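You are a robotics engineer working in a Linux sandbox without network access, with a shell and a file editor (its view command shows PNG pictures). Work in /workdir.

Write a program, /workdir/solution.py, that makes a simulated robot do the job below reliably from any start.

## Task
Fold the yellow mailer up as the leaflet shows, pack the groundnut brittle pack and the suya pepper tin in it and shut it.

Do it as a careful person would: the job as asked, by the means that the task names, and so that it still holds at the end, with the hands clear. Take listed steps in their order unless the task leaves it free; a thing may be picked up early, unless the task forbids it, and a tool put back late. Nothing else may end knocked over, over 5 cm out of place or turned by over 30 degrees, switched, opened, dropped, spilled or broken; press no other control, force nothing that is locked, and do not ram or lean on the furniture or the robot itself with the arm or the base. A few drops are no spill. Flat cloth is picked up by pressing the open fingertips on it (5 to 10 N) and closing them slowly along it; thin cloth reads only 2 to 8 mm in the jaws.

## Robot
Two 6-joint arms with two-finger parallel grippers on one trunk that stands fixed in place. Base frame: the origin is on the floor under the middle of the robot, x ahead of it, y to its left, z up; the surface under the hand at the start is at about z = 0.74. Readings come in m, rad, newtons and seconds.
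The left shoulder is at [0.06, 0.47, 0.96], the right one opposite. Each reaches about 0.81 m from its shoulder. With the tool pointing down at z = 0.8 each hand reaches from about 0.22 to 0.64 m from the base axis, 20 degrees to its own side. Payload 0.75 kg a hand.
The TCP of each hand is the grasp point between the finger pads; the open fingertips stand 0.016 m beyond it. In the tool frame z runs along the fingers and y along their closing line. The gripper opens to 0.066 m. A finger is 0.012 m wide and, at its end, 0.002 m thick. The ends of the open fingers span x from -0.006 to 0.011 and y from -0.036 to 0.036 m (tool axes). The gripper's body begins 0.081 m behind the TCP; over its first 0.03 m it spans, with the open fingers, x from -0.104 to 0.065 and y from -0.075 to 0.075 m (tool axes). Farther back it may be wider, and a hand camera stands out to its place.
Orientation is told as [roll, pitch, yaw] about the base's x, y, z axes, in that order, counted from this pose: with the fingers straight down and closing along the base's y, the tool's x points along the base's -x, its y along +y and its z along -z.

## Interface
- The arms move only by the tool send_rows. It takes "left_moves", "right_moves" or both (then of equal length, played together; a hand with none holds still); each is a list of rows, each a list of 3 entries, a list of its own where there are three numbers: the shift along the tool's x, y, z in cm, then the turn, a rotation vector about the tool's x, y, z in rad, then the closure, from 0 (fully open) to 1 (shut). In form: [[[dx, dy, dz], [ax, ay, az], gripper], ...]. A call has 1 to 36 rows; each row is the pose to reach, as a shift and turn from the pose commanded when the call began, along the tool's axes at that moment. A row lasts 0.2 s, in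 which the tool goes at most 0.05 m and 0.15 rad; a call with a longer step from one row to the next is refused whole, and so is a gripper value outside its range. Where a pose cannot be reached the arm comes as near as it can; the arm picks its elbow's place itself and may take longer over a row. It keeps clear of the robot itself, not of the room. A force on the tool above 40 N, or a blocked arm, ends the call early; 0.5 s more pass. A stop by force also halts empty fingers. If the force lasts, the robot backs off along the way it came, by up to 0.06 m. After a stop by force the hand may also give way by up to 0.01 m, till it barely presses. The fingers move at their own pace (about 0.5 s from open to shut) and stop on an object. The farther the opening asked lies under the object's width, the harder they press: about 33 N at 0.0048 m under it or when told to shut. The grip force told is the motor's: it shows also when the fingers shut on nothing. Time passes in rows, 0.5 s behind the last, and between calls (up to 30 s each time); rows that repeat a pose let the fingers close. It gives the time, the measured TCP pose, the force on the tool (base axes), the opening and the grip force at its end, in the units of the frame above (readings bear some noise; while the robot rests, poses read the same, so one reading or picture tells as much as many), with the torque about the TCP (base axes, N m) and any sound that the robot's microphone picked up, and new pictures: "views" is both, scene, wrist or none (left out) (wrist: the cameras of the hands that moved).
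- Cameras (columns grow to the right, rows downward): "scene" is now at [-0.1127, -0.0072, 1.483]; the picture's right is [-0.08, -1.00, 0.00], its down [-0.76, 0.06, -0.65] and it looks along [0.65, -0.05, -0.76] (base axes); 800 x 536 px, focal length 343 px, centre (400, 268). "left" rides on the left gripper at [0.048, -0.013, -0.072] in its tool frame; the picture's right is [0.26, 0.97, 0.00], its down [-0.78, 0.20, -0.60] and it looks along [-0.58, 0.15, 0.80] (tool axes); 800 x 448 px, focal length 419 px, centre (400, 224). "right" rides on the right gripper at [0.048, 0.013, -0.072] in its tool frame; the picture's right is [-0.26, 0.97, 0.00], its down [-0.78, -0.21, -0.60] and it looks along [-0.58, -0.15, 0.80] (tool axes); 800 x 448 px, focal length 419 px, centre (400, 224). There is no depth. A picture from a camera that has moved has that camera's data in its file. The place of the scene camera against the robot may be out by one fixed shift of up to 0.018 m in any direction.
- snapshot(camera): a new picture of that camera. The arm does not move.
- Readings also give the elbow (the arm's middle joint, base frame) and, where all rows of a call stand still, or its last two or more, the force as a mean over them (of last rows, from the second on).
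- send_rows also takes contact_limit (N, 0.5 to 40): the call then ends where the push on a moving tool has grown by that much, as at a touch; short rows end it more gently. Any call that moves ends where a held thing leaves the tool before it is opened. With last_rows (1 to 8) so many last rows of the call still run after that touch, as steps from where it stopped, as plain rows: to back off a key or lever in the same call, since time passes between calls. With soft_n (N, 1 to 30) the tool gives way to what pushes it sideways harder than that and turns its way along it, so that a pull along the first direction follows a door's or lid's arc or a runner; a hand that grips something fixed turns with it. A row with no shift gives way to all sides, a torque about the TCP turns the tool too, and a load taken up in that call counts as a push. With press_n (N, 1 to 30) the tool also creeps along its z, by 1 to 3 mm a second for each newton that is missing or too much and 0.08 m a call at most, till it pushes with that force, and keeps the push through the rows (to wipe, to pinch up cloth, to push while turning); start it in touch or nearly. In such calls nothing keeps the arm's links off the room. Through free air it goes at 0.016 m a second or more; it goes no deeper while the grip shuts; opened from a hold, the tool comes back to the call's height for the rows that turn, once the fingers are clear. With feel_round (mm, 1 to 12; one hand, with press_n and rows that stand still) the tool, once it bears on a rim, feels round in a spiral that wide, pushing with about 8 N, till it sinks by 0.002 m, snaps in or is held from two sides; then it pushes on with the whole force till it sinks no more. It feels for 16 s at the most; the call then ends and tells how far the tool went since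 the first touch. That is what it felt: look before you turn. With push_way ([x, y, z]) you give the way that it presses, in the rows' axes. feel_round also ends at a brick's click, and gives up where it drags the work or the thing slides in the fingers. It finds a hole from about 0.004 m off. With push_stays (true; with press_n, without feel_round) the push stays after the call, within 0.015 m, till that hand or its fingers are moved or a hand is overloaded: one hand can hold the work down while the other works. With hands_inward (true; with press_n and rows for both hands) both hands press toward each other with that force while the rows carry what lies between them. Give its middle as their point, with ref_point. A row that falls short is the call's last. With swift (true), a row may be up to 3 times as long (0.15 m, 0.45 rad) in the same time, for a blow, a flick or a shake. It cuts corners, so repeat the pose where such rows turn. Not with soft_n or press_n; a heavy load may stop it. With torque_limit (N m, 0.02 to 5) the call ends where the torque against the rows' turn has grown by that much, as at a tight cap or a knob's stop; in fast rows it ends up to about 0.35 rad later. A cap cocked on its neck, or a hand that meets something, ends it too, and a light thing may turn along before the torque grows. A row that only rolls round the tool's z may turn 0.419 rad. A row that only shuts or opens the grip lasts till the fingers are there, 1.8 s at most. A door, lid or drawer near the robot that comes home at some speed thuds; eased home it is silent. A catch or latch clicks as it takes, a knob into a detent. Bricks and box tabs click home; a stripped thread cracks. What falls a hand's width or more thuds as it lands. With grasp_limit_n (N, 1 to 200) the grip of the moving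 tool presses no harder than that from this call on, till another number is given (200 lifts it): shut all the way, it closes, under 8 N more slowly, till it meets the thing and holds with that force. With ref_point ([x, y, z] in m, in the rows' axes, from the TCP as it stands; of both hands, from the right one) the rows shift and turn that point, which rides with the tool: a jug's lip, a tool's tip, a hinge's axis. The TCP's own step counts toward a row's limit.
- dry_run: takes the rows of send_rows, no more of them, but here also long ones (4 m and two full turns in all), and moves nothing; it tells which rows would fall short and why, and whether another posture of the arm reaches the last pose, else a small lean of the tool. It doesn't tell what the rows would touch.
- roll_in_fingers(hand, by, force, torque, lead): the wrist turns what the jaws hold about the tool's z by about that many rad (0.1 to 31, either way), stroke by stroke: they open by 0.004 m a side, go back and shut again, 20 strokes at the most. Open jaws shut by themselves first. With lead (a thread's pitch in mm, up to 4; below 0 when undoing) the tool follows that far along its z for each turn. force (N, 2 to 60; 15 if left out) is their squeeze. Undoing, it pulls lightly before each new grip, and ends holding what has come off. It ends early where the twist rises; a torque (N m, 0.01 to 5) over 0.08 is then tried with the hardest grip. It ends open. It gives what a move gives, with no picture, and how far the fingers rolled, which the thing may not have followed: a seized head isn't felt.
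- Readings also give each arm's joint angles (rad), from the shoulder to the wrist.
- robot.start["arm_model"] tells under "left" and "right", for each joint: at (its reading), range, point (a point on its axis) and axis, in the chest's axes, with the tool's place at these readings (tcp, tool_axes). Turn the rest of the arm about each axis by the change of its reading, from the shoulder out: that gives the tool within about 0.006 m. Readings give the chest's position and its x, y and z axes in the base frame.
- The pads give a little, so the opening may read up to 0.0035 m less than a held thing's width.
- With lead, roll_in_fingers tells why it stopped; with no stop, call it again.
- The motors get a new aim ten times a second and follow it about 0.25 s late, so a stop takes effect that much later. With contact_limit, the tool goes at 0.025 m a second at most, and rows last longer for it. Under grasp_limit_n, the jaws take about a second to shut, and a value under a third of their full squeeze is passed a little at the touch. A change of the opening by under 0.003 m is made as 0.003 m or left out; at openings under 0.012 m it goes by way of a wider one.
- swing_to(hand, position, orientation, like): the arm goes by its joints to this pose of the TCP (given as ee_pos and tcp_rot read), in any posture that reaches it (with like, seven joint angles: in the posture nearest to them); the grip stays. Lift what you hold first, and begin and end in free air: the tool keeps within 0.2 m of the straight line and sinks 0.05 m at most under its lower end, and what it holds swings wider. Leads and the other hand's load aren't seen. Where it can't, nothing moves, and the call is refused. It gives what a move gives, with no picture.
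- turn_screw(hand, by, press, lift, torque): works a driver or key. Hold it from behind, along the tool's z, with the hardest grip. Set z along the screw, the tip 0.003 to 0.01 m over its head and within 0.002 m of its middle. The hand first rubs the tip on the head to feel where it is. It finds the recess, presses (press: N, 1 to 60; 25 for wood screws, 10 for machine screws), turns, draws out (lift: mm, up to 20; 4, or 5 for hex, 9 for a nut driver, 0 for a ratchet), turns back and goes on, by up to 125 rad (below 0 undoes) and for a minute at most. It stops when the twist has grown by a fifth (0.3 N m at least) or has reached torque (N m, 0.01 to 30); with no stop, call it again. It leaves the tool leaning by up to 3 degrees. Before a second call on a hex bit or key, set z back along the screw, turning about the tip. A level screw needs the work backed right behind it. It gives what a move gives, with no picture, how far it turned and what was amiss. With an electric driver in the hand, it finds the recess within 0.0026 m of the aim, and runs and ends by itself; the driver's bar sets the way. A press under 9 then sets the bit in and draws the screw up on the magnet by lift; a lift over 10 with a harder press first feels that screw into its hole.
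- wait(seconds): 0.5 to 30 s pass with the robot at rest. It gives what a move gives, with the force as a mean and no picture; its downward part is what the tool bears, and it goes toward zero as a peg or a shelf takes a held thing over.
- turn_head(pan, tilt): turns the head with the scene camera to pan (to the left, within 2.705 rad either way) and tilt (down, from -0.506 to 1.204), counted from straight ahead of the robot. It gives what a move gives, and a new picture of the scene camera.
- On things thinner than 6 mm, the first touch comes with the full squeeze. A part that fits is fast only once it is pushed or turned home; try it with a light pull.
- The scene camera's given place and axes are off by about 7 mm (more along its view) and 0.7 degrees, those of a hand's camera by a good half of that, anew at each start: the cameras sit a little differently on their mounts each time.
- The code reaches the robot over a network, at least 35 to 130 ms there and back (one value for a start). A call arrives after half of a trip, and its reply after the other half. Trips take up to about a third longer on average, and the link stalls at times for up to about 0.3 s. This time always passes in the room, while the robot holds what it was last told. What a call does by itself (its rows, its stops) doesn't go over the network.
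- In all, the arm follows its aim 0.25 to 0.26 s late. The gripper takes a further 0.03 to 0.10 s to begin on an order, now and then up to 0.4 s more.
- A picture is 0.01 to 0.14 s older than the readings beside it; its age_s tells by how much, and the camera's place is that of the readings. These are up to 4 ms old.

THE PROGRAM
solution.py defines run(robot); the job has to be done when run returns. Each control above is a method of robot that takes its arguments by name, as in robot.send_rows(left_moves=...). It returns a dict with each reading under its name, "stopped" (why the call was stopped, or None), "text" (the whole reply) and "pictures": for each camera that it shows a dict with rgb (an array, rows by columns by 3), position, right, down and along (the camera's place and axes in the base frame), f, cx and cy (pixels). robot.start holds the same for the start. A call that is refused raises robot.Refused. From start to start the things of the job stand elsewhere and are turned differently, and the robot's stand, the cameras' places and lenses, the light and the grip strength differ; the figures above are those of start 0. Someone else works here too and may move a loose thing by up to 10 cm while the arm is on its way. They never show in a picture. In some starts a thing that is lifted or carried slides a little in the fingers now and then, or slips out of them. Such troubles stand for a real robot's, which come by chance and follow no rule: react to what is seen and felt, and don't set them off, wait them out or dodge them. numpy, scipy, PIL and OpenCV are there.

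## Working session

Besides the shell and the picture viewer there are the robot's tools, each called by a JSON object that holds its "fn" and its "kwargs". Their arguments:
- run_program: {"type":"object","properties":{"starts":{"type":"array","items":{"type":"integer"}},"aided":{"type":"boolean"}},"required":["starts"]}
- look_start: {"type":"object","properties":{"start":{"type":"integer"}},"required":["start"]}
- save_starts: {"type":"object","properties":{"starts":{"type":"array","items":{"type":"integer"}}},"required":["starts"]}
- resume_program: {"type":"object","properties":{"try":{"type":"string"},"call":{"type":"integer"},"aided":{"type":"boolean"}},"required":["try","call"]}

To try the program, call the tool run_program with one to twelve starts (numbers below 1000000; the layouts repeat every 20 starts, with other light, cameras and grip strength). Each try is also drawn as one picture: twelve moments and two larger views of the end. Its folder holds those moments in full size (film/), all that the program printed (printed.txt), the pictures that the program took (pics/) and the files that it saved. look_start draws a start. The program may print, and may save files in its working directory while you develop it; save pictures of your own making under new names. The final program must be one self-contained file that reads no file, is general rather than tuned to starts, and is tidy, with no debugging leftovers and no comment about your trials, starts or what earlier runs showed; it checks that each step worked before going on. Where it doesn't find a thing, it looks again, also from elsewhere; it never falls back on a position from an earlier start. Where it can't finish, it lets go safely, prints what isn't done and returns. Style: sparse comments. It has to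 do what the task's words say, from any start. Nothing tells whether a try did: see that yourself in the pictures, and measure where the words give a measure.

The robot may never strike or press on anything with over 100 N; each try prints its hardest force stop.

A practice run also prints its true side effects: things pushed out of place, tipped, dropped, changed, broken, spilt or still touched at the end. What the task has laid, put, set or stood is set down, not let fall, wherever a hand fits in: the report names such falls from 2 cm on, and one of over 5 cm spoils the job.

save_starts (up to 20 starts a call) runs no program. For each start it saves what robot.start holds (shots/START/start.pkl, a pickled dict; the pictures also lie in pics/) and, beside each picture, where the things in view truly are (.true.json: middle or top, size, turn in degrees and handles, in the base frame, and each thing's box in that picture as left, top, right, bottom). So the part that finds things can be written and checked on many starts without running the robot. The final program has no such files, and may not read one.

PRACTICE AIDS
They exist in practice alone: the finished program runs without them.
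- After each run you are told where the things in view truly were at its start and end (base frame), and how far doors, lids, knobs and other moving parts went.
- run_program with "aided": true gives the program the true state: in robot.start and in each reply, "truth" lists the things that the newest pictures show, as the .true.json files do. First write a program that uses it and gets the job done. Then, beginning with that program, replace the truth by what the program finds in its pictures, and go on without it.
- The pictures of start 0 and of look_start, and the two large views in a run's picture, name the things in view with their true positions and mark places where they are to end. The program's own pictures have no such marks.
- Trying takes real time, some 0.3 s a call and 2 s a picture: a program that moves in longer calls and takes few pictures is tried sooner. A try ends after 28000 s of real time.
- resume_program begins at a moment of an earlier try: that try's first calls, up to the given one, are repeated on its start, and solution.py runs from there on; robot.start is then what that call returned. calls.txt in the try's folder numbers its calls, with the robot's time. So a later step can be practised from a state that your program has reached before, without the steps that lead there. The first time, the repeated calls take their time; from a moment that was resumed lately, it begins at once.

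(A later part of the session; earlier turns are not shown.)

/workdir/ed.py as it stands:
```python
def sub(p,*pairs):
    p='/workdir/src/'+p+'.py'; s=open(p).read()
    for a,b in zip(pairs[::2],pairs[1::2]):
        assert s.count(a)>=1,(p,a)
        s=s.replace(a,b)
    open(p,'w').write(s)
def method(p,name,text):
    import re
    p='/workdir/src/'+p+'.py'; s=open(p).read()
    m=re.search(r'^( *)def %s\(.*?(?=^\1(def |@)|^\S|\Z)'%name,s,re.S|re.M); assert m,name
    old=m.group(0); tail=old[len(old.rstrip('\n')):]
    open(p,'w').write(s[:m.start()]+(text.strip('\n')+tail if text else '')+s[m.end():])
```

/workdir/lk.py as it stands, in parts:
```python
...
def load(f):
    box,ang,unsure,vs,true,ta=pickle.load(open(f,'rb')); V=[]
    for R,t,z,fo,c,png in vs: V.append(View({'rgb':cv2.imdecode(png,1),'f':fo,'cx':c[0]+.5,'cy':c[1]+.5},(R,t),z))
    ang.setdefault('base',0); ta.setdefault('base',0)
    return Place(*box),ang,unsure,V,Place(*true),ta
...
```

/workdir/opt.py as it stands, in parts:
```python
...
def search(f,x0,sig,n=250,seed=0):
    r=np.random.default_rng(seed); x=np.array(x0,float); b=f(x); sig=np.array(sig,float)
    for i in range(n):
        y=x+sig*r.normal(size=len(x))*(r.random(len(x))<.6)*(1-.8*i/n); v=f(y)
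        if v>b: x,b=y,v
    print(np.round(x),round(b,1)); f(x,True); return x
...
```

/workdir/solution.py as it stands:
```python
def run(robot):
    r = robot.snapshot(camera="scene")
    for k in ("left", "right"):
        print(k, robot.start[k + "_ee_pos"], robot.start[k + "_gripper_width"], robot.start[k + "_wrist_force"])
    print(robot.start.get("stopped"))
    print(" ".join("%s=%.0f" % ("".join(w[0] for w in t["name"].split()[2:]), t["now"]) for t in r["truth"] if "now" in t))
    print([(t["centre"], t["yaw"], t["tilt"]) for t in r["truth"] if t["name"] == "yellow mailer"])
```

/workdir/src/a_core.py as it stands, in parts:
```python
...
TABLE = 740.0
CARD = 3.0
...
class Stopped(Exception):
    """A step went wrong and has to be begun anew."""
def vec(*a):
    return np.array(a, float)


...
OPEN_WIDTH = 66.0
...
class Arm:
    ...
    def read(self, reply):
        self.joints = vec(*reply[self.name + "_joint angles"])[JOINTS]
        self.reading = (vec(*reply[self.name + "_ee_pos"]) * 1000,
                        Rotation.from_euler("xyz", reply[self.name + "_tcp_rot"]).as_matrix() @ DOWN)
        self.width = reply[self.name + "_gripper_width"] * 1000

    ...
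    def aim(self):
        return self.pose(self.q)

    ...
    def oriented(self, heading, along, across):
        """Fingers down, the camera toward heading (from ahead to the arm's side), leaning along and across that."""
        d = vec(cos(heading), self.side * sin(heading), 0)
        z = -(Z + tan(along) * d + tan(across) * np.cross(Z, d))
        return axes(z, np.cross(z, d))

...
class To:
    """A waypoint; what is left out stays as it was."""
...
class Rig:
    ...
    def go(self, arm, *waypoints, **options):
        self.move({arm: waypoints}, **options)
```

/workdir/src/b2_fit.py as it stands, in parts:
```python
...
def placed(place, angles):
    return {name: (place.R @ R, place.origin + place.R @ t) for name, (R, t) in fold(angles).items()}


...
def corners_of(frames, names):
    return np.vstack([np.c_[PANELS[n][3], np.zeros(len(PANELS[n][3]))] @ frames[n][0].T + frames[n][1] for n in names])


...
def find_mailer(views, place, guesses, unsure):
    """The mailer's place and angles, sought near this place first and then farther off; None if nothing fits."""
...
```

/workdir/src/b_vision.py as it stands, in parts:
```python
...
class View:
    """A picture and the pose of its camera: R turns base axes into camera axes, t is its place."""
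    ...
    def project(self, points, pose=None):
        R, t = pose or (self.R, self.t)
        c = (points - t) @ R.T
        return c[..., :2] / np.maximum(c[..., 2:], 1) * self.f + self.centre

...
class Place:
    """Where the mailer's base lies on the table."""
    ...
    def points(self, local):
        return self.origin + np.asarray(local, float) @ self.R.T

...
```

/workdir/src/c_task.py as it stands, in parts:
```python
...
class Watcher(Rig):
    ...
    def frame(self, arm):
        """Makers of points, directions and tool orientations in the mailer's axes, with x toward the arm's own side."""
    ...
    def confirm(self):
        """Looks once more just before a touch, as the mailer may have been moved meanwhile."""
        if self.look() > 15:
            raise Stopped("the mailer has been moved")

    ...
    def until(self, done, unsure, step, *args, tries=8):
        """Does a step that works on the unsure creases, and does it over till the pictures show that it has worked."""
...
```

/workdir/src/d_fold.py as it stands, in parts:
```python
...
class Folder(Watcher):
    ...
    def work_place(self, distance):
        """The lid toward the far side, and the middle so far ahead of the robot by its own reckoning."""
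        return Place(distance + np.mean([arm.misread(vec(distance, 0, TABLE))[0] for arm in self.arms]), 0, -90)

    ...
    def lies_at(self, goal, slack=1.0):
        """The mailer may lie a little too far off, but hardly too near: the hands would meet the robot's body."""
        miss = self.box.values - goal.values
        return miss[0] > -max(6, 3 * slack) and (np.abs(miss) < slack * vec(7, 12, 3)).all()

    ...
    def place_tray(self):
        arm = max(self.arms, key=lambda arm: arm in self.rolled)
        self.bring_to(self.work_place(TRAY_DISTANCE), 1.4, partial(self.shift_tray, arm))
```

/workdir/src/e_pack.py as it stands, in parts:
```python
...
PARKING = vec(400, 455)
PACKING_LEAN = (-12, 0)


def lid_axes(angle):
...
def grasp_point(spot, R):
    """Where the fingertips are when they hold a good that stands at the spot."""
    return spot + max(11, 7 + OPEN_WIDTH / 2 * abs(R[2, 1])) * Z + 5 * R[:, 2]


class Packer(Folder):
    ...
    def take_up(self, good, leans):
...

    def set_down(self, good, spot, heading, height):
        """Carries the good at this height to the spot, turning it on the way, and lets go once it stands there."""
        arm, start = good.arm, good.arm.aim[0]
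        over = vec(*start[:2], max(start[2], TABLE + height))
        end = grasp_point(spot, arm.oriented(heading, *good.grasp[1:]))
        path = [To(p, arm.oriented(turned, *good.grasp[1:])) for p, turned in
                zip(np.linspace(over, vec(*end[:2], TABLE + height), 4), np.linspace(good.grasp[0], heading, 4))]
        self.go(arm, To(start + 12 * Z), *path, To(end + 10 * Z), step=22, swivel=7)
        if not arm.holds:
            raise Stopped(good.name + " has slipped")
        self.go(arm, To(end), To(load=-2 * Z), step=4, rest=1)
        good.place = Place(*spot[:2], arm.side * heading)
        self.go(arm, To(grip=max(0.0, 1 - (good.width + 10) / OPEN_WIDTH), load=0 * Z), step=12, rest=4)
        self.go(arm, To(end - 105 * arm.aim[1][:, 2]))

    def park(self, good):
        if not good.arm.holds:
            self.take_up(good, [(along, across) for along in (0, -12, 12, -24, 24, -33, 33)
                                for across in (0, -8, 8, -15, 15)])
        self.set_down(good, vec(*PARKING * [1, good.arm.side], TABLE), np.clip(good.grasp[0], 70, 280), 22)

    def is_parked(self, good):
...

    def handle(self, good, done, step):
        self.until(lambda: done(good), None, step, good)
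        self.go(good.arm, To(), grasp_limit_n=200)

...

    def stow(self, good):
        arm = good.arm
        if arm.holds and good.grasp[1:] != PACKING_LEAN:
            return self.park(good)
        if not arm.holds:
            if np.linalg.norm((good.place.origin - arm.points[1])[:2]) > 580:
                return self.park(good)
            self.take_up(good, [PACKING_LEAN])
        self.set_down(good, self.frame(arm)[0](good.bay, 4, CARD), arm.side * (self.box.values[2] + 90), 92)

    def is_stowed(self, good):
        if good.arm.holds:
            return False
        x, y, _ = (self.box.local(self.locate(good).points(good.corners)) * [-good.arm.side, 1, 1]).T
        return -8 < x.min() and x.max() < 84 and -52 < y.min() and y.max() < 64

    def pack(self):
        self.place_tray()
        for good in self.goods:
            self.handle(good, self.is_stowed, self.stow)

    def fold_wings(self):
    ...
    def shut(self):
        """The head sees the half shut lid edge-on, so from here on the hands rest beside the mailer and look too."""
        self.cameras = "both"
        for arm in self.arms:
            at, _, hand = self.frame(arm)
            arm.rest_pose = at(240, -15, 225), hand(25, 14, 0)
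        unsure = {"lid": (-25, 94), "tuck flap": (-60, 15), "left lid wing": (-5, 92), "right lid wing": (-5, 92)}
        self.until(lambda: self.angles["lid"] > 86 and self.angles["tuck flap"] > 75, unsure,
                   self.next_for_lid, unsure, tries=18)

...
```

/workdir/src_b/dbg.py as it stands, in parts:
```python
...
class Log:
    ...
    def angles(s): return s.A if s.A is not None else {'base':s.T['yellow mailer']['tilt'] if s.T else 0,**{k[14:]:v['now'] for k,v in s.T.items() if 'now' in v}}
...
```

```bash
cd /workdir && cat > e1.py <<'E'
from ed import *
method('e_pack','set_down','''
    def bring_over(self, good, spot, heading, height, **options):
        """Carries the good at this height to above the spot, turning it on the way."""
        arm, start, lean = good.arm, good.arm.aim[0], good.grasp[1:]
        over = vec(*start[:2], max(start[2], TABLE + height))
        end = grasp_point(spot, arm.oriented(heading, *lean))
        path = [To(p, arm.oriented(turned, *lean)) for p, turned in
                zip(np.linspace(over, vec(*end[:2], TABLE + height), 4), np.linspace(good.grasp[0], heading, 4))]
        self.go(arm, To(start + 12 * Z), *path, step=22, swivel=7, **options)
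        good.grasp = heading, *lean

    def set_down(self, good, *spots):
        """Leads the good on over the spots, lowers it at the last one, and lets go once it stands there."""
        arm, (start, R) = good.arm, good.arm.aim
        *_, end = points = [grasp_point(spot, R) for spot in spots]
        self.go(arm, *[To(vec(*p[:2], start[2])) for p in points], To(end + 10 * Z), step=22)
        if not arm.holds:
            raise Stopped(good.name + " has slipped")
        self.go(arm, To(end), To(load=-2 * Z), step=4, rest=1)
        good.place = Place(*spots[-1][:2], arm.side * good.grasp[0])
        self.go(arm, To(grip=max(0.0, 1 - (good.width + 10) / OPEN_WIDTH), load=0 * Z), step=12, rest=4)
        self.go(arm, To(end - 105 * R[:, 2]))
''')
sub('e_pack','''        self.set_down(good, vec(*PARKING * [1, good.arm.side], TABLE), np.clip(good.grasp[0], 70, 280), 22)
''','''        spot = vec(*PARKING * [1, good.arm.side], TABLE)
        self.bring_over(good, spot, np.clip(good.grasp[0], 70, 280), 22)
        self.set_down(good, spot)
''','''    def handle(self, good, done, step):
        self.until(lambda: done(good), None, step, good)
''','''    def handle(self, good, done, step, unsure=None):
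        self.until(lambda: done(good), unsure, step, good)
''','''            self.handle(good, self.is_stowed, self.stow)
''','''            self.handle(good, self.is_stowed, self.stow, {"lid": (-30, 25), **WINGS})
''','''PACKING_LEAN = (-12, 0)
''','''PACKING_LEAN = (-12, 0)
WINGS = {"left lid wing": (-5, 92), "right lid wing": (-5, 92)}
''','''"tuck flap": (-60, 15), "left lid wing": (-5, 92), "right lid wing": (-5, 92)}''','''"tuck flap": (-60, 15), **WINGS}''')
method('e_pack','stow','''
    def stow(self, good):
        """Brings the good in along the front wall, clear of the lid's wings, after a last look at the tray."""
        arm, at = good.arm, self.frame(good.arm)[0]
        astray = not self.lies_at(self.work_place(TRAY_DISTANCE), 3)
        if arm.holds and (astray or good.grasp[1:] != PACKING_LEAN):
            return self.park(good)
        if astray:
            return self.place_tray()
        if not arm.holds:
            if np.linalg.norm((good.place.origin - arm.points[1])[:2]) > 580:
                return self.park(good)
            self.take_up(good, [PACKING_LEAN])
        self.bring_over(good, at(190, -30, CARD), arm.side * (self.box.values[2] + 90), 92, views="scene")
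        self.confirm()
        self.set_down(good, at(good.bay, -30, CARD), at(good.bay, 4, CARD))
''')
E
python3 e1.py; cat lk4.py; sed -n '/    def holds/,/    def choose/p;/    def aim/,/    def reach/p;/    def oriented/,/    def camera/p' src/a_core.py
```

```text
# lk4.py [lid|all] prefixes... : refits saved looks, lists the bad ones
import sys
A=sys.argv[1:]
from lk import *
def one(f):
    box,ang,unsure,V,true,ta=load(f); LOG.fit=''; t=time.process_time()
    lid='tuck flap' in unsure
    if A[0]=='lid' and not lid: return
    if lid: unsure=dict(unsure,**{'tuck flap':(-60,115)})
    r=find_mailer(V,box,[ang],unsure)
    d=np.linalg.norm(r[0].origin-true.origin) if r else 999
    e=max([abs(r[1][k]-ta[k])*(0.3 if 'wing' in k else 1) for k in unsure if not (k.endswith('wing') and ta['lid']>60)]+[0]) if r else 999
    return f[5:8]+'_'+f[14:17]+'_'+f[-7:-4],d,LOG.fit,' '.join('%s=%.0f/%.0f'%(SHORT[k],r[1][k],ta[k]) for k in unsure) if r else '',time.process_time()-t,e
if __name__=='__main__':
    r=[x for x in Pool(2).map(one,sorted(sum([glob.glob('runs/%s*/look_*.pkl'%p) for p in A[1:]],[]))) if x]
    print(len(r),'looks; mean time %.1f'%np.mean([x[4] for x in r]),'median d %.1f'%np.median([x[1] for x in r]))
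    for x in r:
        if x[1]>6 or x[5]>8 or x[2].count('r')>1: print(x[0],'d%.0f'%x[1],x[2][-75:],x[3],'%.1fs'%x[4])
    def holds(self):
        return self.grip > 0.99 and self.width > 30

    def choose_finger(self, R, direction):
    def aim(self):
        return self.pose(self.q)

    def reach(self, p, R):
    def oriented(self, heading, along, across):
        """Fingers down, the camera toward heading (from ahead to the arm's side), leaning along and across that."""
        d = vec(cos(heading), self.side * sin(heading), 0)
        z = -(Z + tan(along) * d + tan(across) * np.cross(Z, d))
        return axes(z, np.cross(z, d))

    def camera(self, joints):
```

```bash
cd /workdir && SNAP=0 python3 mk.py 0 8 && cat lk.py | head -20 && cat > lk5.py <<'E'
from lk import *
import re
U={"lid": (-30, 25),"left lid wing": (-5, 92), "right lid wing": (-5, 92)}
def last(d):
    m=re.search(r'== checkpoint 7 call (\d+)',open(d+'/log.txt').read())
    fs=[f for f in sorted(glob.glob(d+'/look_*.pkl')) if m and int(f[-7:-4])<=int(m[1])+1]
    return fs[-1] if fs else None
def one(f):
    box,ang,unsure,V,true,ta=load(f); LOG.fit=''
    r=find_mailer(V[:1],box,[ang],U)
    return f[5:8]+'_'+f[14:17],LOG.fit,'d%.1f '%np.linalg.norm(r[0].origin-true.origin)+' '.join('%s=%.0f/%.0f'%(SHORT[k],r[1][k],ta[k]) for k in U) if r else 'NONE'
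if __name__=='__main__':
    fs=[f for f in map(last,sorted(glob.glob('runs/09[5-9]_*')+glob.glob('runs/102_*'))) if f and os.path.exists(f)]
    for x in Pool(2).map(one,fs): print(*x)
E
sed -i 's#^def last(d):#def last(d):\n    if not os.path.exists(d+"/log.txt"): return#' lk5.py; python3 lk5.py
```

```text
2047 lines
import sys,pickle,glob,mk,time
from multiprocessing import Pool
exec(mk.build())
def load(f):
    box,ang,unsure,vs,true,ta=pickle.load(open(f,'rb')); V=[]
    for R,t,z,fo,c,png in vs: V.append(View({'rgb':cv2.imdecode(png,1),'f':fo,'cx':c[0]+.5,'cy':c[1]+.5},(R,t),z))
    ang.setdefault('base',0); ta.setdefault('base',0)
    return Place(*box),ang,unsure,V,Place(*true),ta
def one(f):
    box,ang,unsure,V,true,ta=load(f); LOG.fit=''; t=time.process_time()
    if 'tuck flap' in unsure or 'left lid wing' in unsure:
        if '064' in f: ang.update({'back wall':90,'front wall':90})
        unsure={'lid':(-20,94),'tuck flap':(-5,115),'left lid wing':(0,92),'right lid wing':(0,92)}
    r=find_mailer(V,box,[ang],unsure)
    d=np.linalg.norm(r[0].origin-true.origin) if r else 999
    return f[14:17]+f[-8:-4],d,LOG.fit,' '.join('%s=%.0f/%.0f'%(SHORT[k],r[1][k],ta[k]) for k in unsure) if r else '',time.process_time()-t
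if __name__=='__main__':
    r=Pool(2).map(one,sorted(glob.glob('runs/%s*/look_*.pkl'%sys.argv[1])))
    for x in r:
        if x[1]>6 or len(x[2])>16: print(x[0],'%.0f'%x[1],x[2][-60:],x[3],'%.1fs'%x[4])
099_205 r0 q0.85 o0.93  d3.1 lid=-15/-14 lw=3/-1 rw=4/0
099_206 r0 q0.89 o0.91  d1.0 lid=-15/-14 lw=4/-1 rw=3/0
099_220 r0 q0.81 o0.92  d2.2 lid=-14/-13 lw=4/-1 rw=4/0
099_226 r0 q0.83 o0.91  d1.8 lid=-15/-14 lw=3/-1 rw=3/0
099_230 r0 q0.77 o0.91  d4.0 lid=-15/-14 lw=12/-1 rw=12/0
099_231 r0 q0.89 o0.97  d1.2 lid=-15/-15 lw=3/0 rw=2/-1
099_232 r0 q0.87 o0.94  d2.2 lid=-15/-14 lw=1/-1 rw=4/0
099_233 r0 q0.87 o0.91  d1.4 lid=-15/-14 lw=4/0 rw=1/-1
099_235 r0 q0.72 o0.92 r35 q0.73 o0.92 r130 q0.73 o0.92  d0.8 lid=-25/-9 lw=69/0 rw=30/1
099_236 r0 q0.87 o0.94  d2.5 lid=-14/-14 lw=2/-1 rw=3/0
099_237 r0 q0.85 o0.92  d2.1 lid=-15/-14 lw=3/0 rw=1/-1
099_239 r0 q0.86 o0.93  d2.5 lid=-14/-14 lw=4/0 rw=2/-1
102_410 r0 q0.86 o0.91  d2.9 lid=-14/-14 lw=7/-1 rw=8/0
```

```bash
cd /workdir && cat > x3.py <<'E'
from lk5 import *
f=last(glob.glob('runs/099_start235')[0]); print(f)
box,ang,unsure,V,true,ta=load(f); print({SHORT[k]:(round(ang[k]),round(ta[k])) for k in ta})
v=V[0]; ims=[]
for A in (ta,find_mailer(V[:1],box,[ang],U)[1]):
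    im=cv2.resize(v.rgb[...,::-1],None,fx=3,fy=3,interpolation=cv2.INTER_CUBIC); fr=placed(true,A)
    for n in ('lid','left lid wing','right lid wing','tuck flap'): cv2.polylines(im,[np.int32(v.project(corners_of(fr,[n]))*3+1)],True,(255,0,0),1)
    c=np.int32(v.project(true.at(0,30,100))*3).ravel(); ims.append(im[c[1]-230:c[1]+230,c[0]-300:c[0]+300])
cv2.imwrite('m1.png',np.hstack(ims))
E
python3 x3.py; sed -n '/^class View/,/def depth/p' src/b_vision.py
```

```text
runs/099_start235/look_211.pkl
{'base': (0, 0), 'rbe': (90, 90), 'ro': (90, 90), 'rw': (0, 1), 'rt': (82, 82), 'ri': (97, 97), 'B': (90, 89), 'lid': (-13, -9), 'rfe': (90, 90), 'tuck': (0, -1), 'F': (90, 89), 'lbe': (90, 90), 'lw': (0, 0), 'li': (97, 99), 'lfe': (90, 90), 'lt': (82, 81), 'lo': (90, 90)}
class View:
    """A picture and the pose of its camera: R turns base axes into camera axes, t is its place."""

    def __init__(self, picture, pose=None, zoom=1):
        self.rgb = picture["rgb"]
        self.f = picture["f"]
        self.centre = vec(picture["cx"], picture["cy"]) - 0.5
        self.R, self.t = pose or (nearest_rotation([picture["right"], picture["down"], picture["along"]]),
                                  vec(*picture["position"]) * 1000)
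        self.soft = cv2.GaussianBlur(self.rgb.astype(np.float32), (0, 0), 0.7)
        self.zoom = zoom
        red, green, blue = self.soft.transpose(2, 0, 1)
        self.yellow = green - blue
        self.level = np.percentile(self.yellow, 99)
        self.shade = np.log(green + 10)
        self.grey = np.abs(red - blue) + np.abs(self.yellow) < 0.35 * red + 6
        self.card = np.clip((self.yellow - 0.54 * (red - blue)) / (0.1 * np.abs(red - blue) + 2), -1, 1) * ~self.grey
        self.card[green > 1.1 * red + 3] = -1
        self.arms = cv2.morphologyEx(np.uint8(self.grey & (red < self.level)), cv2.MORPH_OPEN,
                                     np.ones((3 * zoom, 3 * zoom)))
        self.arms = cv2.dilate(self.arms, np.ones((7, 7)))

    def project(self, points, pose=None):
        R, t = pose or (self.R, self.t)
        c = (points - t) @ R.T
        return c[..., :2] / np.maximum(c[..., 2:], 1) * self.f + self.centre

    def depth(self, points):
```

View /workdir/m1.png

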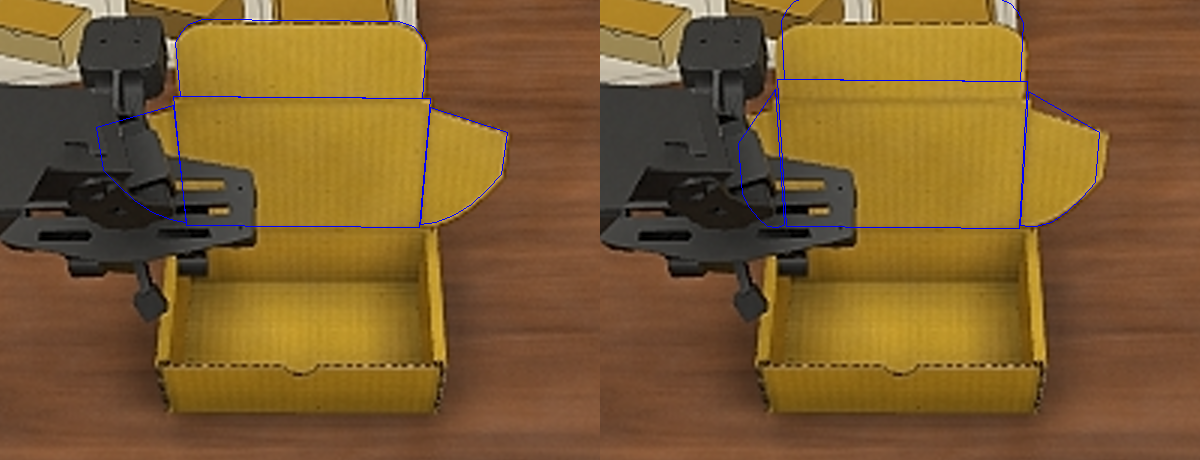

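```bash
cd /workdir && cat > e1.py <<'E'
from ed import *
sub('e_pack','{"lid": (-30, 25), **WINGS}','WINGS')
E
python3 e1.py; sed -i 's/"lid": (-30, 25),//' lk5.py; python3 lk5.py; cat > x3.py <<'E'
from lk5 import *
f=last('runs/102_start410'); box,ang,unsure,V,true,ta=load(f); v=V[0]
for n in ('243','250','251','261','273','280','305'):
    rgb=cv2.imread(f'runs/101_start410/pics/{n}_scene.png')[...,::-1]
    w=View({'rgb':rgb,'f':v.f,'cx':v.centre[0]+.5,'cy':v.centre[1]+.5},(v.R,v.t)); LOG.fit=''
    r=find_mailer([w],box,[ang],U)
    print(n,LOG.fit,r and (r[0].values.round(),{SHORT[k]:round(r[1][k]) for k in U}))
    if r: box,ang=r
E
python3 x3.py
```

```text
099_205 r0 q0.85 o0.92  d3.2 lw=3/-1 rw=4/0
099_206 r0 q0.89 o0.91  d1.0 lw=4/-1 rw=3/0
099_220 r0 q0.81 o0.92  d2.2 lw=3/-1 rw=4/0
099_226 r0 q0.83 o0.91  d1.8 lw=2/-1 rw=3/0
099_230 r0 q0.79 o0.91  d4.2 lw=7/-1 rw=6/0
099_231 r0 q0.89 o0.98  d1.3 lw=3/0 rw=2/-1
099_232 r0 q0.86 o0.93  d2.2 lw=2/-1 rw=3/0
099_233 r0 q0.87 o0.91  d1.4 lw=3/0 rw=2/-1
099_235 r0 q0.86 o0.91  d0.8 lw=18/0 rw=2/1
099_236 r0 q0.87 o0.93  d2.6 lw=5/-1 rw=6/0
099_237 r0 q0.85 o0.92  d2.1 lw=3/0 rw=1/-1
099_239 r0 q0.86 o0.92  d2.5 lw=5/0 rw=2/-1
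102_410 r0 q0.86 o0.90  d2.8 lw=4/-1 rw=5/0
243 r0 q0.74 o0.90 r35 q0.71 o0.89 r130 q0.70 o0.89  (array([356., -17., -91.]), {'lw': 73, 'rw': 17})
250 r0 q0.65 o0.80 r35 q0.69 o0.90 r130 q0.69 o0.90  (array([360.,  -0., -90.]), {'lw': 66, 'rw': 18})
251 r0 q0.69 o0.90 r35 q0.69 o0.90 r130 q0.69 o0.90  (array([360.,  -0., -90.]), {'lw': 66, 'rw': 18})
261 r0 q0.70 o0.90 r35 q0.70 o0.90 r130 q0.70 o0.90  (array([360.,  -0., -90.]), {'lw': 66, 'rw': 18})
273 r0 q0.40 o0.32 r35 q0.24 o0.49 r130 q0.41 o0.73  None
280 r0 q0.01 o0.32 r35 q0.28 o0.48 r130 q0.73 o0.76  (array([ 384., -135.,  -90.]), {'lw': 83, 'rw': 62})
305 r0 q0.56 o0.73 r35 q0.66 o0.76 r130 q0.66 o0.76  (array([ 392., -123.,  -90.]), {'lw': 77, 'rw': 54})
```

```bash
cd /workdir && cat > e1.py <<'E'
from ed import *
sub('e_pack','self.stow, WINGS)','self.stow, {"lid": (self.angles["lid"] - 2, 25), **WINGS})')
E
python3 e1.py; sed -i 's/^U={/U={"lid":(-16,25),/' lk5.py; python3 lk5.py | cut -c1-100; python3 x3.py; SNAP=0 python3 mk.py 7 8 102_start410
```

```text
099_205 r0 q0.85 o0.93  d3.2 lid=-15/-14 lw=3/-1 rw=5/0
099_206 r0 q0.89 o0.91  d1.0 lid=-15/-14 lw=4/-1 rw=3/0
099_220 r0 q0.81 o0.92  d2.2 lid=-15/-13 lw=4/-1 rw=4/0
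099_226 r0 q0.83 o0.91  d1.8 lid=-15/-14 lw=3/-1 rw=3/0
099_230 r0 q0.79 o0.91  d3.9 lid=-14/-14 lw=7/-1 rw=8/0
099_231 r0 q0.89 o0.97  d1.2 lid=-15/-15 lw=3/0 rw=2/-1
099_232 r0 q0.87 o0.94  d2.2 lid=-15/-14 lw=1/-1 rw=4/0
099_233 r0 q0.87 o0.91  d1.4 lid=-15/-14 lw=4/0 rw=1/-1
099_235 r0 q0.85 o0.90  d0.8 lid=-10/-9 lw=33/0 rw=4/1
099_236 r0 q0.87 o0.94  d2.5 lid=-14/-14 lw=2/-1 rw=3/0
099_237 r0 q0.85 o0.92  d2.1 lid=-14/-14 lw=3/0 rw=2/-1
099_239 r0 q0.86 o0.93  d2.5 lid=-14/-14 lw=5/0 rw=2/-1
102_410 r0 q0.86 o0.91  d2.8 lid=-15/-14 lw=3/-1 rw=4/0
243 r0 q0.84 o0.91  (array([356., -17., -91.]), {'lid': -10, 'lw': 66, 'rw': 5})
250 r0 q0.52 o0.82 r35 q0.82 o0.90  (array([360.,  -1., -90.]), {'lid': -10, 'lw': 67, 'rw': 10})
251 r0 q0.82 o0.90  (array([360.,  -1., -90.]), {'lid': -10, 'lw': 68, 'rw': 11})
261 r0 q0.81 o0.90  (array([360.,  -1., -90.]), {'lid': -10, 'lw': 67, 'rw': 11})
273 r0 q0.47 o0.36 r35 q0.70 o0.57 r130 q0.33 o0.81  None
280 r0 q0.10 o0.33 r35 q0.64 o0.55 r130 q0.34 o0.83  None
305 r0 q0.08 o0.31 r35 q0.37 o0.55 r130 q0.77 o0.93  (array([ 392., -124.,  -90.]), {'lid': 7, 'lw': 56, 'rw': 1})
runs/102_start410 ['== checkpoint 7 call 202 t 547.7 clicks 4\n']
2047 lines
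```

{"fn": "resume_program", "kwargs": {"try": "101_start410", "call": 222, "aided": true}}

```text
start 410: the program ran to its end; ended at 788 s after 65 calls; force stops 0; side effects: none; picture: runs/104_start410/film.png
truly, at the start (base frame, m): yellow mailer middle [0.324, -0.113, 0.741], turned -106.0 degrees; groundnut brittle pack middle [0.439, -0.325, 0.749], turned 133.0 degrees; yellow mailer inside top [0.328, -0.114, 0.743], turned -106.0 degrees; suya pepper tin middle [0.427, 0.196, 0.749], turned -99.0 degrees; yellow mailer right back ear middle [0.376, -0.255, 0.741], turned to 0.0 degrees (shut 90.0, open 0.0); yellow mailer left wall top middle [0.371, 0.047, 0.741], turned to 0.0 degrees (shut 90.0, open 0.0); yellow mailer left inner wall middle [0.381, 0.081, 0.741], turned to 0.0 degrees (shut 90.0, open 0.0); yellow mailer left outer wall middle [0.361, 0.012, 0.741], turned to -0.0 degrees (shut 90.0, open 0.0); yellow mailer right outer wall middle [0.287, -0.239, 0.741], turned to -0.0 degrees (shut 90.0, open 0.0); yellow mailer right wall top middle [0.277, -0.273, 0.741], turned to 0.0 degrees (shut 90.0, open 0.0); yellow mailer left front ear middle [0.271, 0.028, 0.741], turned to -0.0 degrees (shut 90.0, open 0.0); yellow mailer right lid wing middle [0.467, -0.271, 0.741], turned to 0.0 degrees (shut 90.0, open 0.0); yellow mailer right inner wall middle [0.267, -0.307, 0.741], turned to 0.0 degrees (shut 90.0, open 0.0); yellow mailer back wall middle [0.412, -0.139, 0.741], turned to -0.0 degrees (shut 90.0, open 0.0); yellow mailer left back ear middle [0.445, -0.022, 0.741], turned to 0.0 degrees (shut 90.0, open 0.0); yellow mailer lid middle [0.498, -0.164, 0.741], turned to -0.0 degrees (shut 90.0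, open 0.0)
truly, at the end (base frame, m): yellow mailer left wall top middle [0.365, 0.093, 0.807], turned to 85.5 degrees (shut 90.0, open 0.0); yellow mailer right wall top middle [0.368, -0.098, 0.807], turned to 80.6 degrees (shut 90.0, open 0.0); yellow mailer left outer wall middle [0.365, 0.096, 0.774], turned to 89.6 degrees (shut 90.0, open 0.0); yellow mailer left lid wing middle [0.366, 0.085, 0.78], turned to 89.1 degrees (shut 90.0, open 0.0); yellow mailer right outer wall middle [0.368, -0.101, 0.774], turned to 89.6 degrees (shut 90.0, open 0.0); yellow mailer left inner wall middle [0.365, 0.089, 0.775], turned to 93.9 degrees (shut 90.0, open 0.0); yellow mailer right lid wing middle [0.369, -0.09, 0.78], turned to 89.1 degrees (shut 90.0, open 0.0); yellow mailer right inner wall middle [0.368, -0.094, 0.776], turned to 98.7 degrees (shut 90.0, open 0.0); yellow mailer lid middle [0.367, -0.002, 0.804], turned to 91.5 degrees (shut 90.0, open 0.0); yellow mailer front wall middle [0.307, -0.003, 0.774], turned to 89.4 degrees (shut 90.0, open 0.0); yellow mailer tuck flap middle [0.31, -0.003, 0.773], turned to 88.1 degrees (shut 90.0, open 0.0); yellow mailer back wall middle [0.425, -0.002, 0.774], turned to 90.8 degrees (shut 90.0, open 0.0); leaflet middle [0.731, 0.143, 0.873], turned -71.0 degrees
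truly, parts that move: yellow mailer right back ear turns from 90 (shut) to 0 (open) degrees: 0 at the start, 0 to 91.7 on the way, 89.5 at the end; yellow mailer left wall top turns from 90 (shut) to 0 (open) degrees: 0 at the start, 0 to 88.4 on the way, 85.5 at the end; yellow mailer left inner wall turns from 90 (shut) to 0 (open) degrees: 0 at the start, 0 to 110.1 on the way, 93.9 at the end; yellow mailer left outer wall turns from 90 (shut) to 0 (open) degrees: -0 at the start, -0 to 90.3 on the way, 89.6 at the end; yellow mailer right outer wall turns from 90 (shut) to 0 (open) degrees: -0 at the start, -0 to 90.4 on the way, 89.6 at the end; yellow mailer right wall top turns from 90 (shut) to 0 (open) degrees: 0 at the start, -0.1 to 98.2 on the way, 80.6 at the end; yellow mailer left front ear turns from 90 (shut) to 0 (open) degrees: -0 at the start, -0 to 89.5 on the way, 89.5 at the end; yellow mailer right lid wing turns from 90 (shut) to 0 (open) degrees: 0 at the start, 0 to 91.8 on the way, 89.1 at the end
The mailer is folded, packed and shut.
```

```bash
cd /workdir && ./lgs 104_start410 | cut -c1-200 | head -70
```

```text
  locate  tin [403. 456.  70.] share 0.78 d(3.6 -1.9 0) z0 tilt0
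204 take_up:6 |L p(-487 58 117) e(-3 -4 -3) F(1 1 4) w66   # M(355 -4 741)y-90 t0 F=89 B=89 lid=-9 tuck=-1 lfe=90 rfe=90 lbe=90 rbe=90 lo=90 lt=85 li=94 ro=90 rt=81 ri=99 lw=66 
205 take_up:7 |L p(-484 56 62) e(-2 -3 -3) F(-0 2 2) w66   
  take_up  tin [374. 426.  70.] share 0.00 d(-98.9 -0.4 0) z1 tilt0
STOPPED the suya pepper tin has been moved
  look1 ..r35 q0.82 o0.90 (361 -0 -90) d(1.1 2.8 0.7) lid=-9/-9 lw=66/66 rw=10/0
  locate  tin [432. 434.  70.] share 0.00 d(-53.4 13.6 0) z0 tilt0
  locate  tin [520. 455.   0.] share 0.12 d(34.2 34.0 0) z0 tilt0
214 views_of_table:4 |L p(-379 41 251) e(1 1 1) F(-2 -7 -2) w66 |R p(381 37 251) e(1 0 1) F(3 -6 -2) w66   
  locate  tin [434. 426.  70.] share 0.07 d(-51.9 4.6 0) z0 tilt0
  locate  tin [489. 420.   0.] share 0.77 d(4.1 -0.4 0) z0 tilt0
215 take_up:6 |L p(-440 141 120) e(-1 -0 0) F(0 -0 2) w66   
216 take_up:7 |L p(-436 139 64) e(0 -1 -0) F(-1 1 3) w66   
  take_up  tin [484. 419.   0.] share 0.87 d(-1.4 -1.9 0) z0 tilt0
217 take_up:15 |L p(-419 127 6) e(0 2 -0) F(-0 -3 2) w66   
218 take_up:16 |L p(-420 128 6) e(-1 3 -0) F(1 1 1) w51   
219 bring_over:7 |L p(-189 -27 91) e(1 2 -1) F(-5 -3 1) w51   
  look1 r0 q0.83 o0.90 (361 -0 -90) d(1.1 2.8 0.7) 
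220 set_down:4 |L p(-31 6 18) e(-2 1 -1) F(1 1 2) w51   
221 set_down:7 |L p(-30 6 10) e(-1 1 1) F(-5 -2 7) w51   
222 set_down:9 |L p(-31 5 7) e(-2 0 -3) F(-1 -1 3) w64   
223 set_down:10 |L p(-29 -16 112) e(-0 0 0) F(1 0 -4) w64   
  look1 r0 q0.81 o0.90 (361 -0 -90) d(1.0 2.8 0.7) lid=-10/-9 lw=67/66 rw=10/0
  locate  tin [366.  30.   0.] share 0.89 d(1.7 -1.1 0) z3 tilt0
226 handle:2 |L p(-330 -31 190) e(0 -1 -0) F(3 4 -1) w64   
  locate pack [ 397. -456.  -69.] share 0.72 d(-0.4 1.6 1) z0 tilt0
228 take_up:6 |R p(479 41 121) e(2 -1 1) F(-1 0 3) w66   
229 take_up:7 |R p(474 41 65) e(-0 1 -0) F(0 2 4) w66   
  take_up pack [ 400. -458.  -70.] share 0.84 d(2.6 0.1 0) z0 tilt0
230 take_up:15 |R p(458 36 5) e(-1 -1 -1) F(-0 -1 3) w66   
231 take_up:16 |R p(459 37 5) e(-0 -0 -1) F(1 -3 1) w44   
232 bring_over:7 |R p(191 -30 92) e(1 -1 -0) F(5 -4 -1) w44   
  look1 r0 q0.81 o0.90 (361 -0 -90) d(1.0 2.7 0.7) 
233 set_down:4 |R p(35 7 18) e(1 2 -2) F(2 -2 2) w44   
234 set_down:7 |R p(36 6 6) e(2 1 -3) F(-1 1 2) w44   
235 set_down:9 |R p(37 6 5) e(3 1 -5) F(5 -3 2) w55   
236 set_down:10 |R p(32 -17 112) e(-2 -0 1) F(-1 1 -5) w55   # M(355 -5 741)y-90 t0 
  look1 r0 q0.84 o0.89 (361 -1 -90) d(0.9 2.4 0.7) lid=-9/-9 lw=66/66 rw=3/0
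  locate pack [373. -42.   0.] share 0.63 d(4.9 -4.9 1) z3 tilt0
239 handle:2 |R p(329 -32 192) e(-0 0 2) F(-2 6 -2) w66   
== checkpoint 8 call 239 t 668.5 clicks 4
240 fold_wings:17 |L p(-106 40 187) e(-2 -1 -1) F(-6 -6 -2) w36 |R p(128 75 181) e(-2 -2 -1) F(6 -7 -1) w36   
  look1 r0 q0.80 o0.94 (361 -1 -90) d(0.8 2.4 0.7) 
241 fold_wings:19 |L p(-102 43 147) e(-1 1 0) F(1 1 3) w36 |R p(119 70 141) e(-2 -1 -0) F(-1 1 2) w36   
242 pinch_card:1 |L p(-101 42 145) e(0 0 -1) F(2 1 7) w2 |R p(119 69 140) e(-2 -1 -1) F(-2 2 7) w2   # M(355 -5 742)y-89 t0 lid=-8 lw=65 rw=2 
243 fold_wings:21 |L p(-86 27 143) e(-1 1 1) F(4 4 0) w2 |R p(84 26 142) e(-2 -0 -1) F(6 -6 0) w2   # M(359 -5 742)y-89 t0 B=90 lid=-1 lw=91 rw=92 
244 fold_wings:23 |L p(-85 -19 80) e(1 4 5) F(3 -0 8) w2 |R p(86 -21 75) e(-0 2 0) F(-0 -1 6) w2   # M(360 -5 743)y-89 t1 lid=58 rw=91 
246 fold_wings:25 |L p(-87 -22 80) e(-1 -0 -1) F(7 1 -5) w17 |R p(86 -22 80) e(-1 0 -1) F(-7 1 -5) w16   # M(359 -5 741)y-89 t0 F=90 B=91 lid=36 lw=87 rw=87 
247 fold_wings:28 |L p(-134 -33 138) e(1 -1 -3) F(6 2 -5) w17 |R p(136 -31 141) e(0 1 0) F(-6 1 -5) w16   
  look3 r0 q0.84 o0.98 (365 0 -89) d(-0.2 2.3 0.0) lid=33/36 tuck=-2/-1 lw=90/87 rw=86/87
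249 fold_tuck:8 |R p(110 -21 194) e(1 1 -1) F(2 -5 3) w38 |L p(-35 101 119) e(0 -4 0) F(-6 -10 2) w0   
250 fold_tuck:11 |R p(94 -22 194) e(-0 0 -1) F(3 -4 3) w38 |L p(15 72 79) e(1 0 -0) F(-7 -10 2) w0   
251 fold_tuck:12 |R p(64 -22 194) e(-0 0 -1) F(2 -4 2) w38 |L p(15 59 79) e(0 0 -0) F(7 13 -5) w0   
252 pinch_card:1 |R p(63 -21 194) e(-1 1 -1) F(2 -1 2) w2   # M(360 -4 741)y-89 t0 lid=30 tuck=0 lw=86 rw=86 
253 fold_tuck:16 |R p(62 -36 136) e(-2 -4 -3) F(2 -5 2) w2 |L p(15 57 81) e(0 -1 2) F(1 2 -3) w0   # M(363 -3 742)y-89 t0 lid=36 tuck=89 lw=87 rw=87 
254 fold_tuck:16 |R p(64 -41 166) e(-0 -2 -4) F(-2 4 -2) w2 |L p(16 59 83) e(1 1 3) F(-0 -0 -2) w0   # M(363 -5 742)y-89 t0 lid=34 tuck=42 
255 fold_tuck:21 |R p(175 -40 170) e(1 -1 -0) F(-1 4 -6) w27 |L p(-175 92 151) e(-0 0 2) F(3 10 -4) w0   # M(363 -5 741)y-89 t0 
  look3 r0 q0.89 o0.93 (368 1 -90) d(-0.8 1.8 -0.1) lid=32/34 tuck=43/42 lw=91/87 rw=91/87
== checkpoint in call 256 t 733.2 clicks 4
257 tuck_in:28 |R p(-22 -43 203) e(-0 0 2) F(9 -7 -2) w66 |L p(-71 111 93) e(2 -2 2) F(-4 -9 3) w0   
258 tuck_in:31 |R p(-23 -43 187) e(0 0 1) F(-2 2 2) w66 |L p(-23 79 51) e(1 -0 -1) F(-5 -8 3) w0   
259 tuck_in:32 |L p(-21 66 52) e(1 0 -0) F(6 11 -6) w0   
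260 lead:2 |R p(-23 -37 97) e(-1 -0 -0) F(7 -9 2) w50 |L p(-22 67 55) e(-0 1 3) F(-2 0 -2) w0   # M(366 -4 741)y-90 t0 lid=51 tuck=126 lw=88 rw=88 
261 lead:2 |R p(-16 -39 66) e(6 9 -1) F(-2 -2 9) w50 |L p(-21 64 55) e(1 -2 3) F(-0 -0 -1) w0   # M(365 -5 741)y-89 t0 lid=63 tuck=128 
262 tuck_in:40 |L p(-216 99 123) e(-1 1 1) F(2 10 -4) w0   # lid=64 
263 tuck_in:44 |R p(-19 5 66) e(3 4 -1) F(9 -5 8) w66   # M(366 -3 741)y-89 t0 F=89 lid=91 tuck=88 lt=86 lw=89 rw=89 
264 hold_shut:2 |R p(-19 5 66) e(3 5 -1) F(9 -6 16) w65   
266 hold_shut:6 |R p(-22 2 138) e(0 1 1) F(-0 0 -5) w66   # M(367 -3 741)y-89 t0 lid=92 
  look3 r0 q0.87 o0.96 (369 2 -89) d(0.2 -1.0 0.1) lid=91/92 tuck=86/88 lw=71/89 rw=74/89
== checkpoint 9 call 267 t 788.3 clicks 4
```

```bash
cd /workdir && python3 wrap.py; python3 mk.py final && wc -l solution.py && grep -c -E "LOG|truth|DBG|pickle" solution.py; awk 'length>120' solution.py | wc -l; python3 -m pyflakes solution.py 2>/dev/null | head; python3 -c "import ast;ast.parse(open('solution.py').read())"; cp solution.py final_c.py; cp -r src src_c; diff final_b.py final_c.py | head -90
```

```text
1863 lines
1863 solution.py
0
0
1487a1488
> WINGS = {"left lid wing": (-5, 92), "right lid wing": (-5, 92)}
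1570,1572c1571,1573
<     def set_down(self, good, spot, heading, height):
<         """Carries the good at this height to the spot, turning it on the way, and lets go once it stands there."""
<         arm, start = good.arm, good.arm.aim[0]
---
>     def bring_over(self, good, spot, heading, height, **options):
>         """Carries the good at this height to above the spot, turning it on the way."""
>         arm, start, lean = good.arm, good.arm.aim[0], good.grasp[1:]
1574,1575c1575,1576
<         end = grasp_point(spot, arm.oriented(heading, *good.grasp[1:]))
<         path = [To(p, arm.oriented(turned, *good.grasp[1:])) for p, turned in
---
>         end = grasp_point(spot, arm.oriented(heading, *lean))
>         path = [To(p, arm.oriented(turned, *lean)) for p, turned in
1577c1578,1585
<         self.go(arm, To(start + 12 * Z), *path, To(end + 10 * Z), step=22, swivel=7)
---
>         self.go(arm, To(start + 12 * Z), *path, step=22, swivel=7, **options)
>         good.grasp = heading, *lean
> 
>     def set_down(self, good, *spots):
>         """Leads the good on over the spots, lowers it at the last one, and lets go once it stands there."""
>         arm, (start, R) = good.arm, good.arm.aim
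>         *_, end = points = [grasp_point(spot, R) for spot in spots]
>         self.go(arm, *[To(vec(*p[:2], start[2])) for p in points], To(end + 10 * Z), step=22)
1581c1589
<         good.place = Place(*spot[:2], arm.side * heading)
---
>         good.place = Place(*spots[-1][:2], arm.side * good.grasp[0])
1583c1591
<         self.go(arm, To(end - 105 * arm.aim[1][:, 2]))
---
>         self.go(arm, To(end - 105 * R[:, 2]))
1589c1597,1599
<         self.set_down(good, vec(*PARKING * [1, good.arm.side], TABLE), np.clip(good.grasp[0], 70, 280), 22)
---
>         spot = vec(*PARKING * [1, good.arm.side], TABLE)
>         self.bring_over(good, spot, np.clip(good.grasp[0], 70, 280), 22)
>         self.set_down(good, spot)
1597,1598c1607,1608
<     def handle(self, good, done, step):
<         self.until(lambda: done(good), None, step, good)
---
>     def handle(self, good, done, step, unsure=None):
>         self.until(lambda: done(good), unsure, step, good)
1609,1610c1619,1622
<         arm = good.arm
<         if arm.holds and good.grasp[1:] != PACKING_LEAN:
---
>         """Brings the good in along the front wall, clear of the lid's wings, after a last look at the tray."""
>         arm, at = good.arm, self.frame(good.arm)[0]
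>         astray = not self.lies_at(self.work_place(TRAY_DISTANCE), 3)
>         if arm.holds and (astray or good.grasp[1:] != PACKING_LEAN):
1611a1624,1625
>         if astray:
>             return self.place_tray()
1616c1630,1632
<         self.set_down(good, self.frame(arm)[0](good.bay, 4, CARD), arm.side * (self.box.values[2] + 90), 92)
---
>         self.bring_over(good, at(190, -30, CARD), arm.side * (self.box.values[2] + 90), 92, views="scene")
>         self.confirm()
>         self.set_down(good, at(good.bay, -30, CARD), at(good.bay, 4, CARD))
1627c1643
<             self.handle(good, self.is_stowed, self.stow)
---
>             self.handle(good, self.is_stowed, self.stow, {"lid": (self.angles["lid"] - 2, 25), **WINGS})
1816c1832
<         unsure = {"lid": (-25, 94), "tuck flap": (-60, 15), "left lid wing": (-5, 92), "right lid wing": (-5, 92)}
---
>         unsure = {"lid": (-25, 94), "tuck flap": (-60, 15), **WINGS}
```

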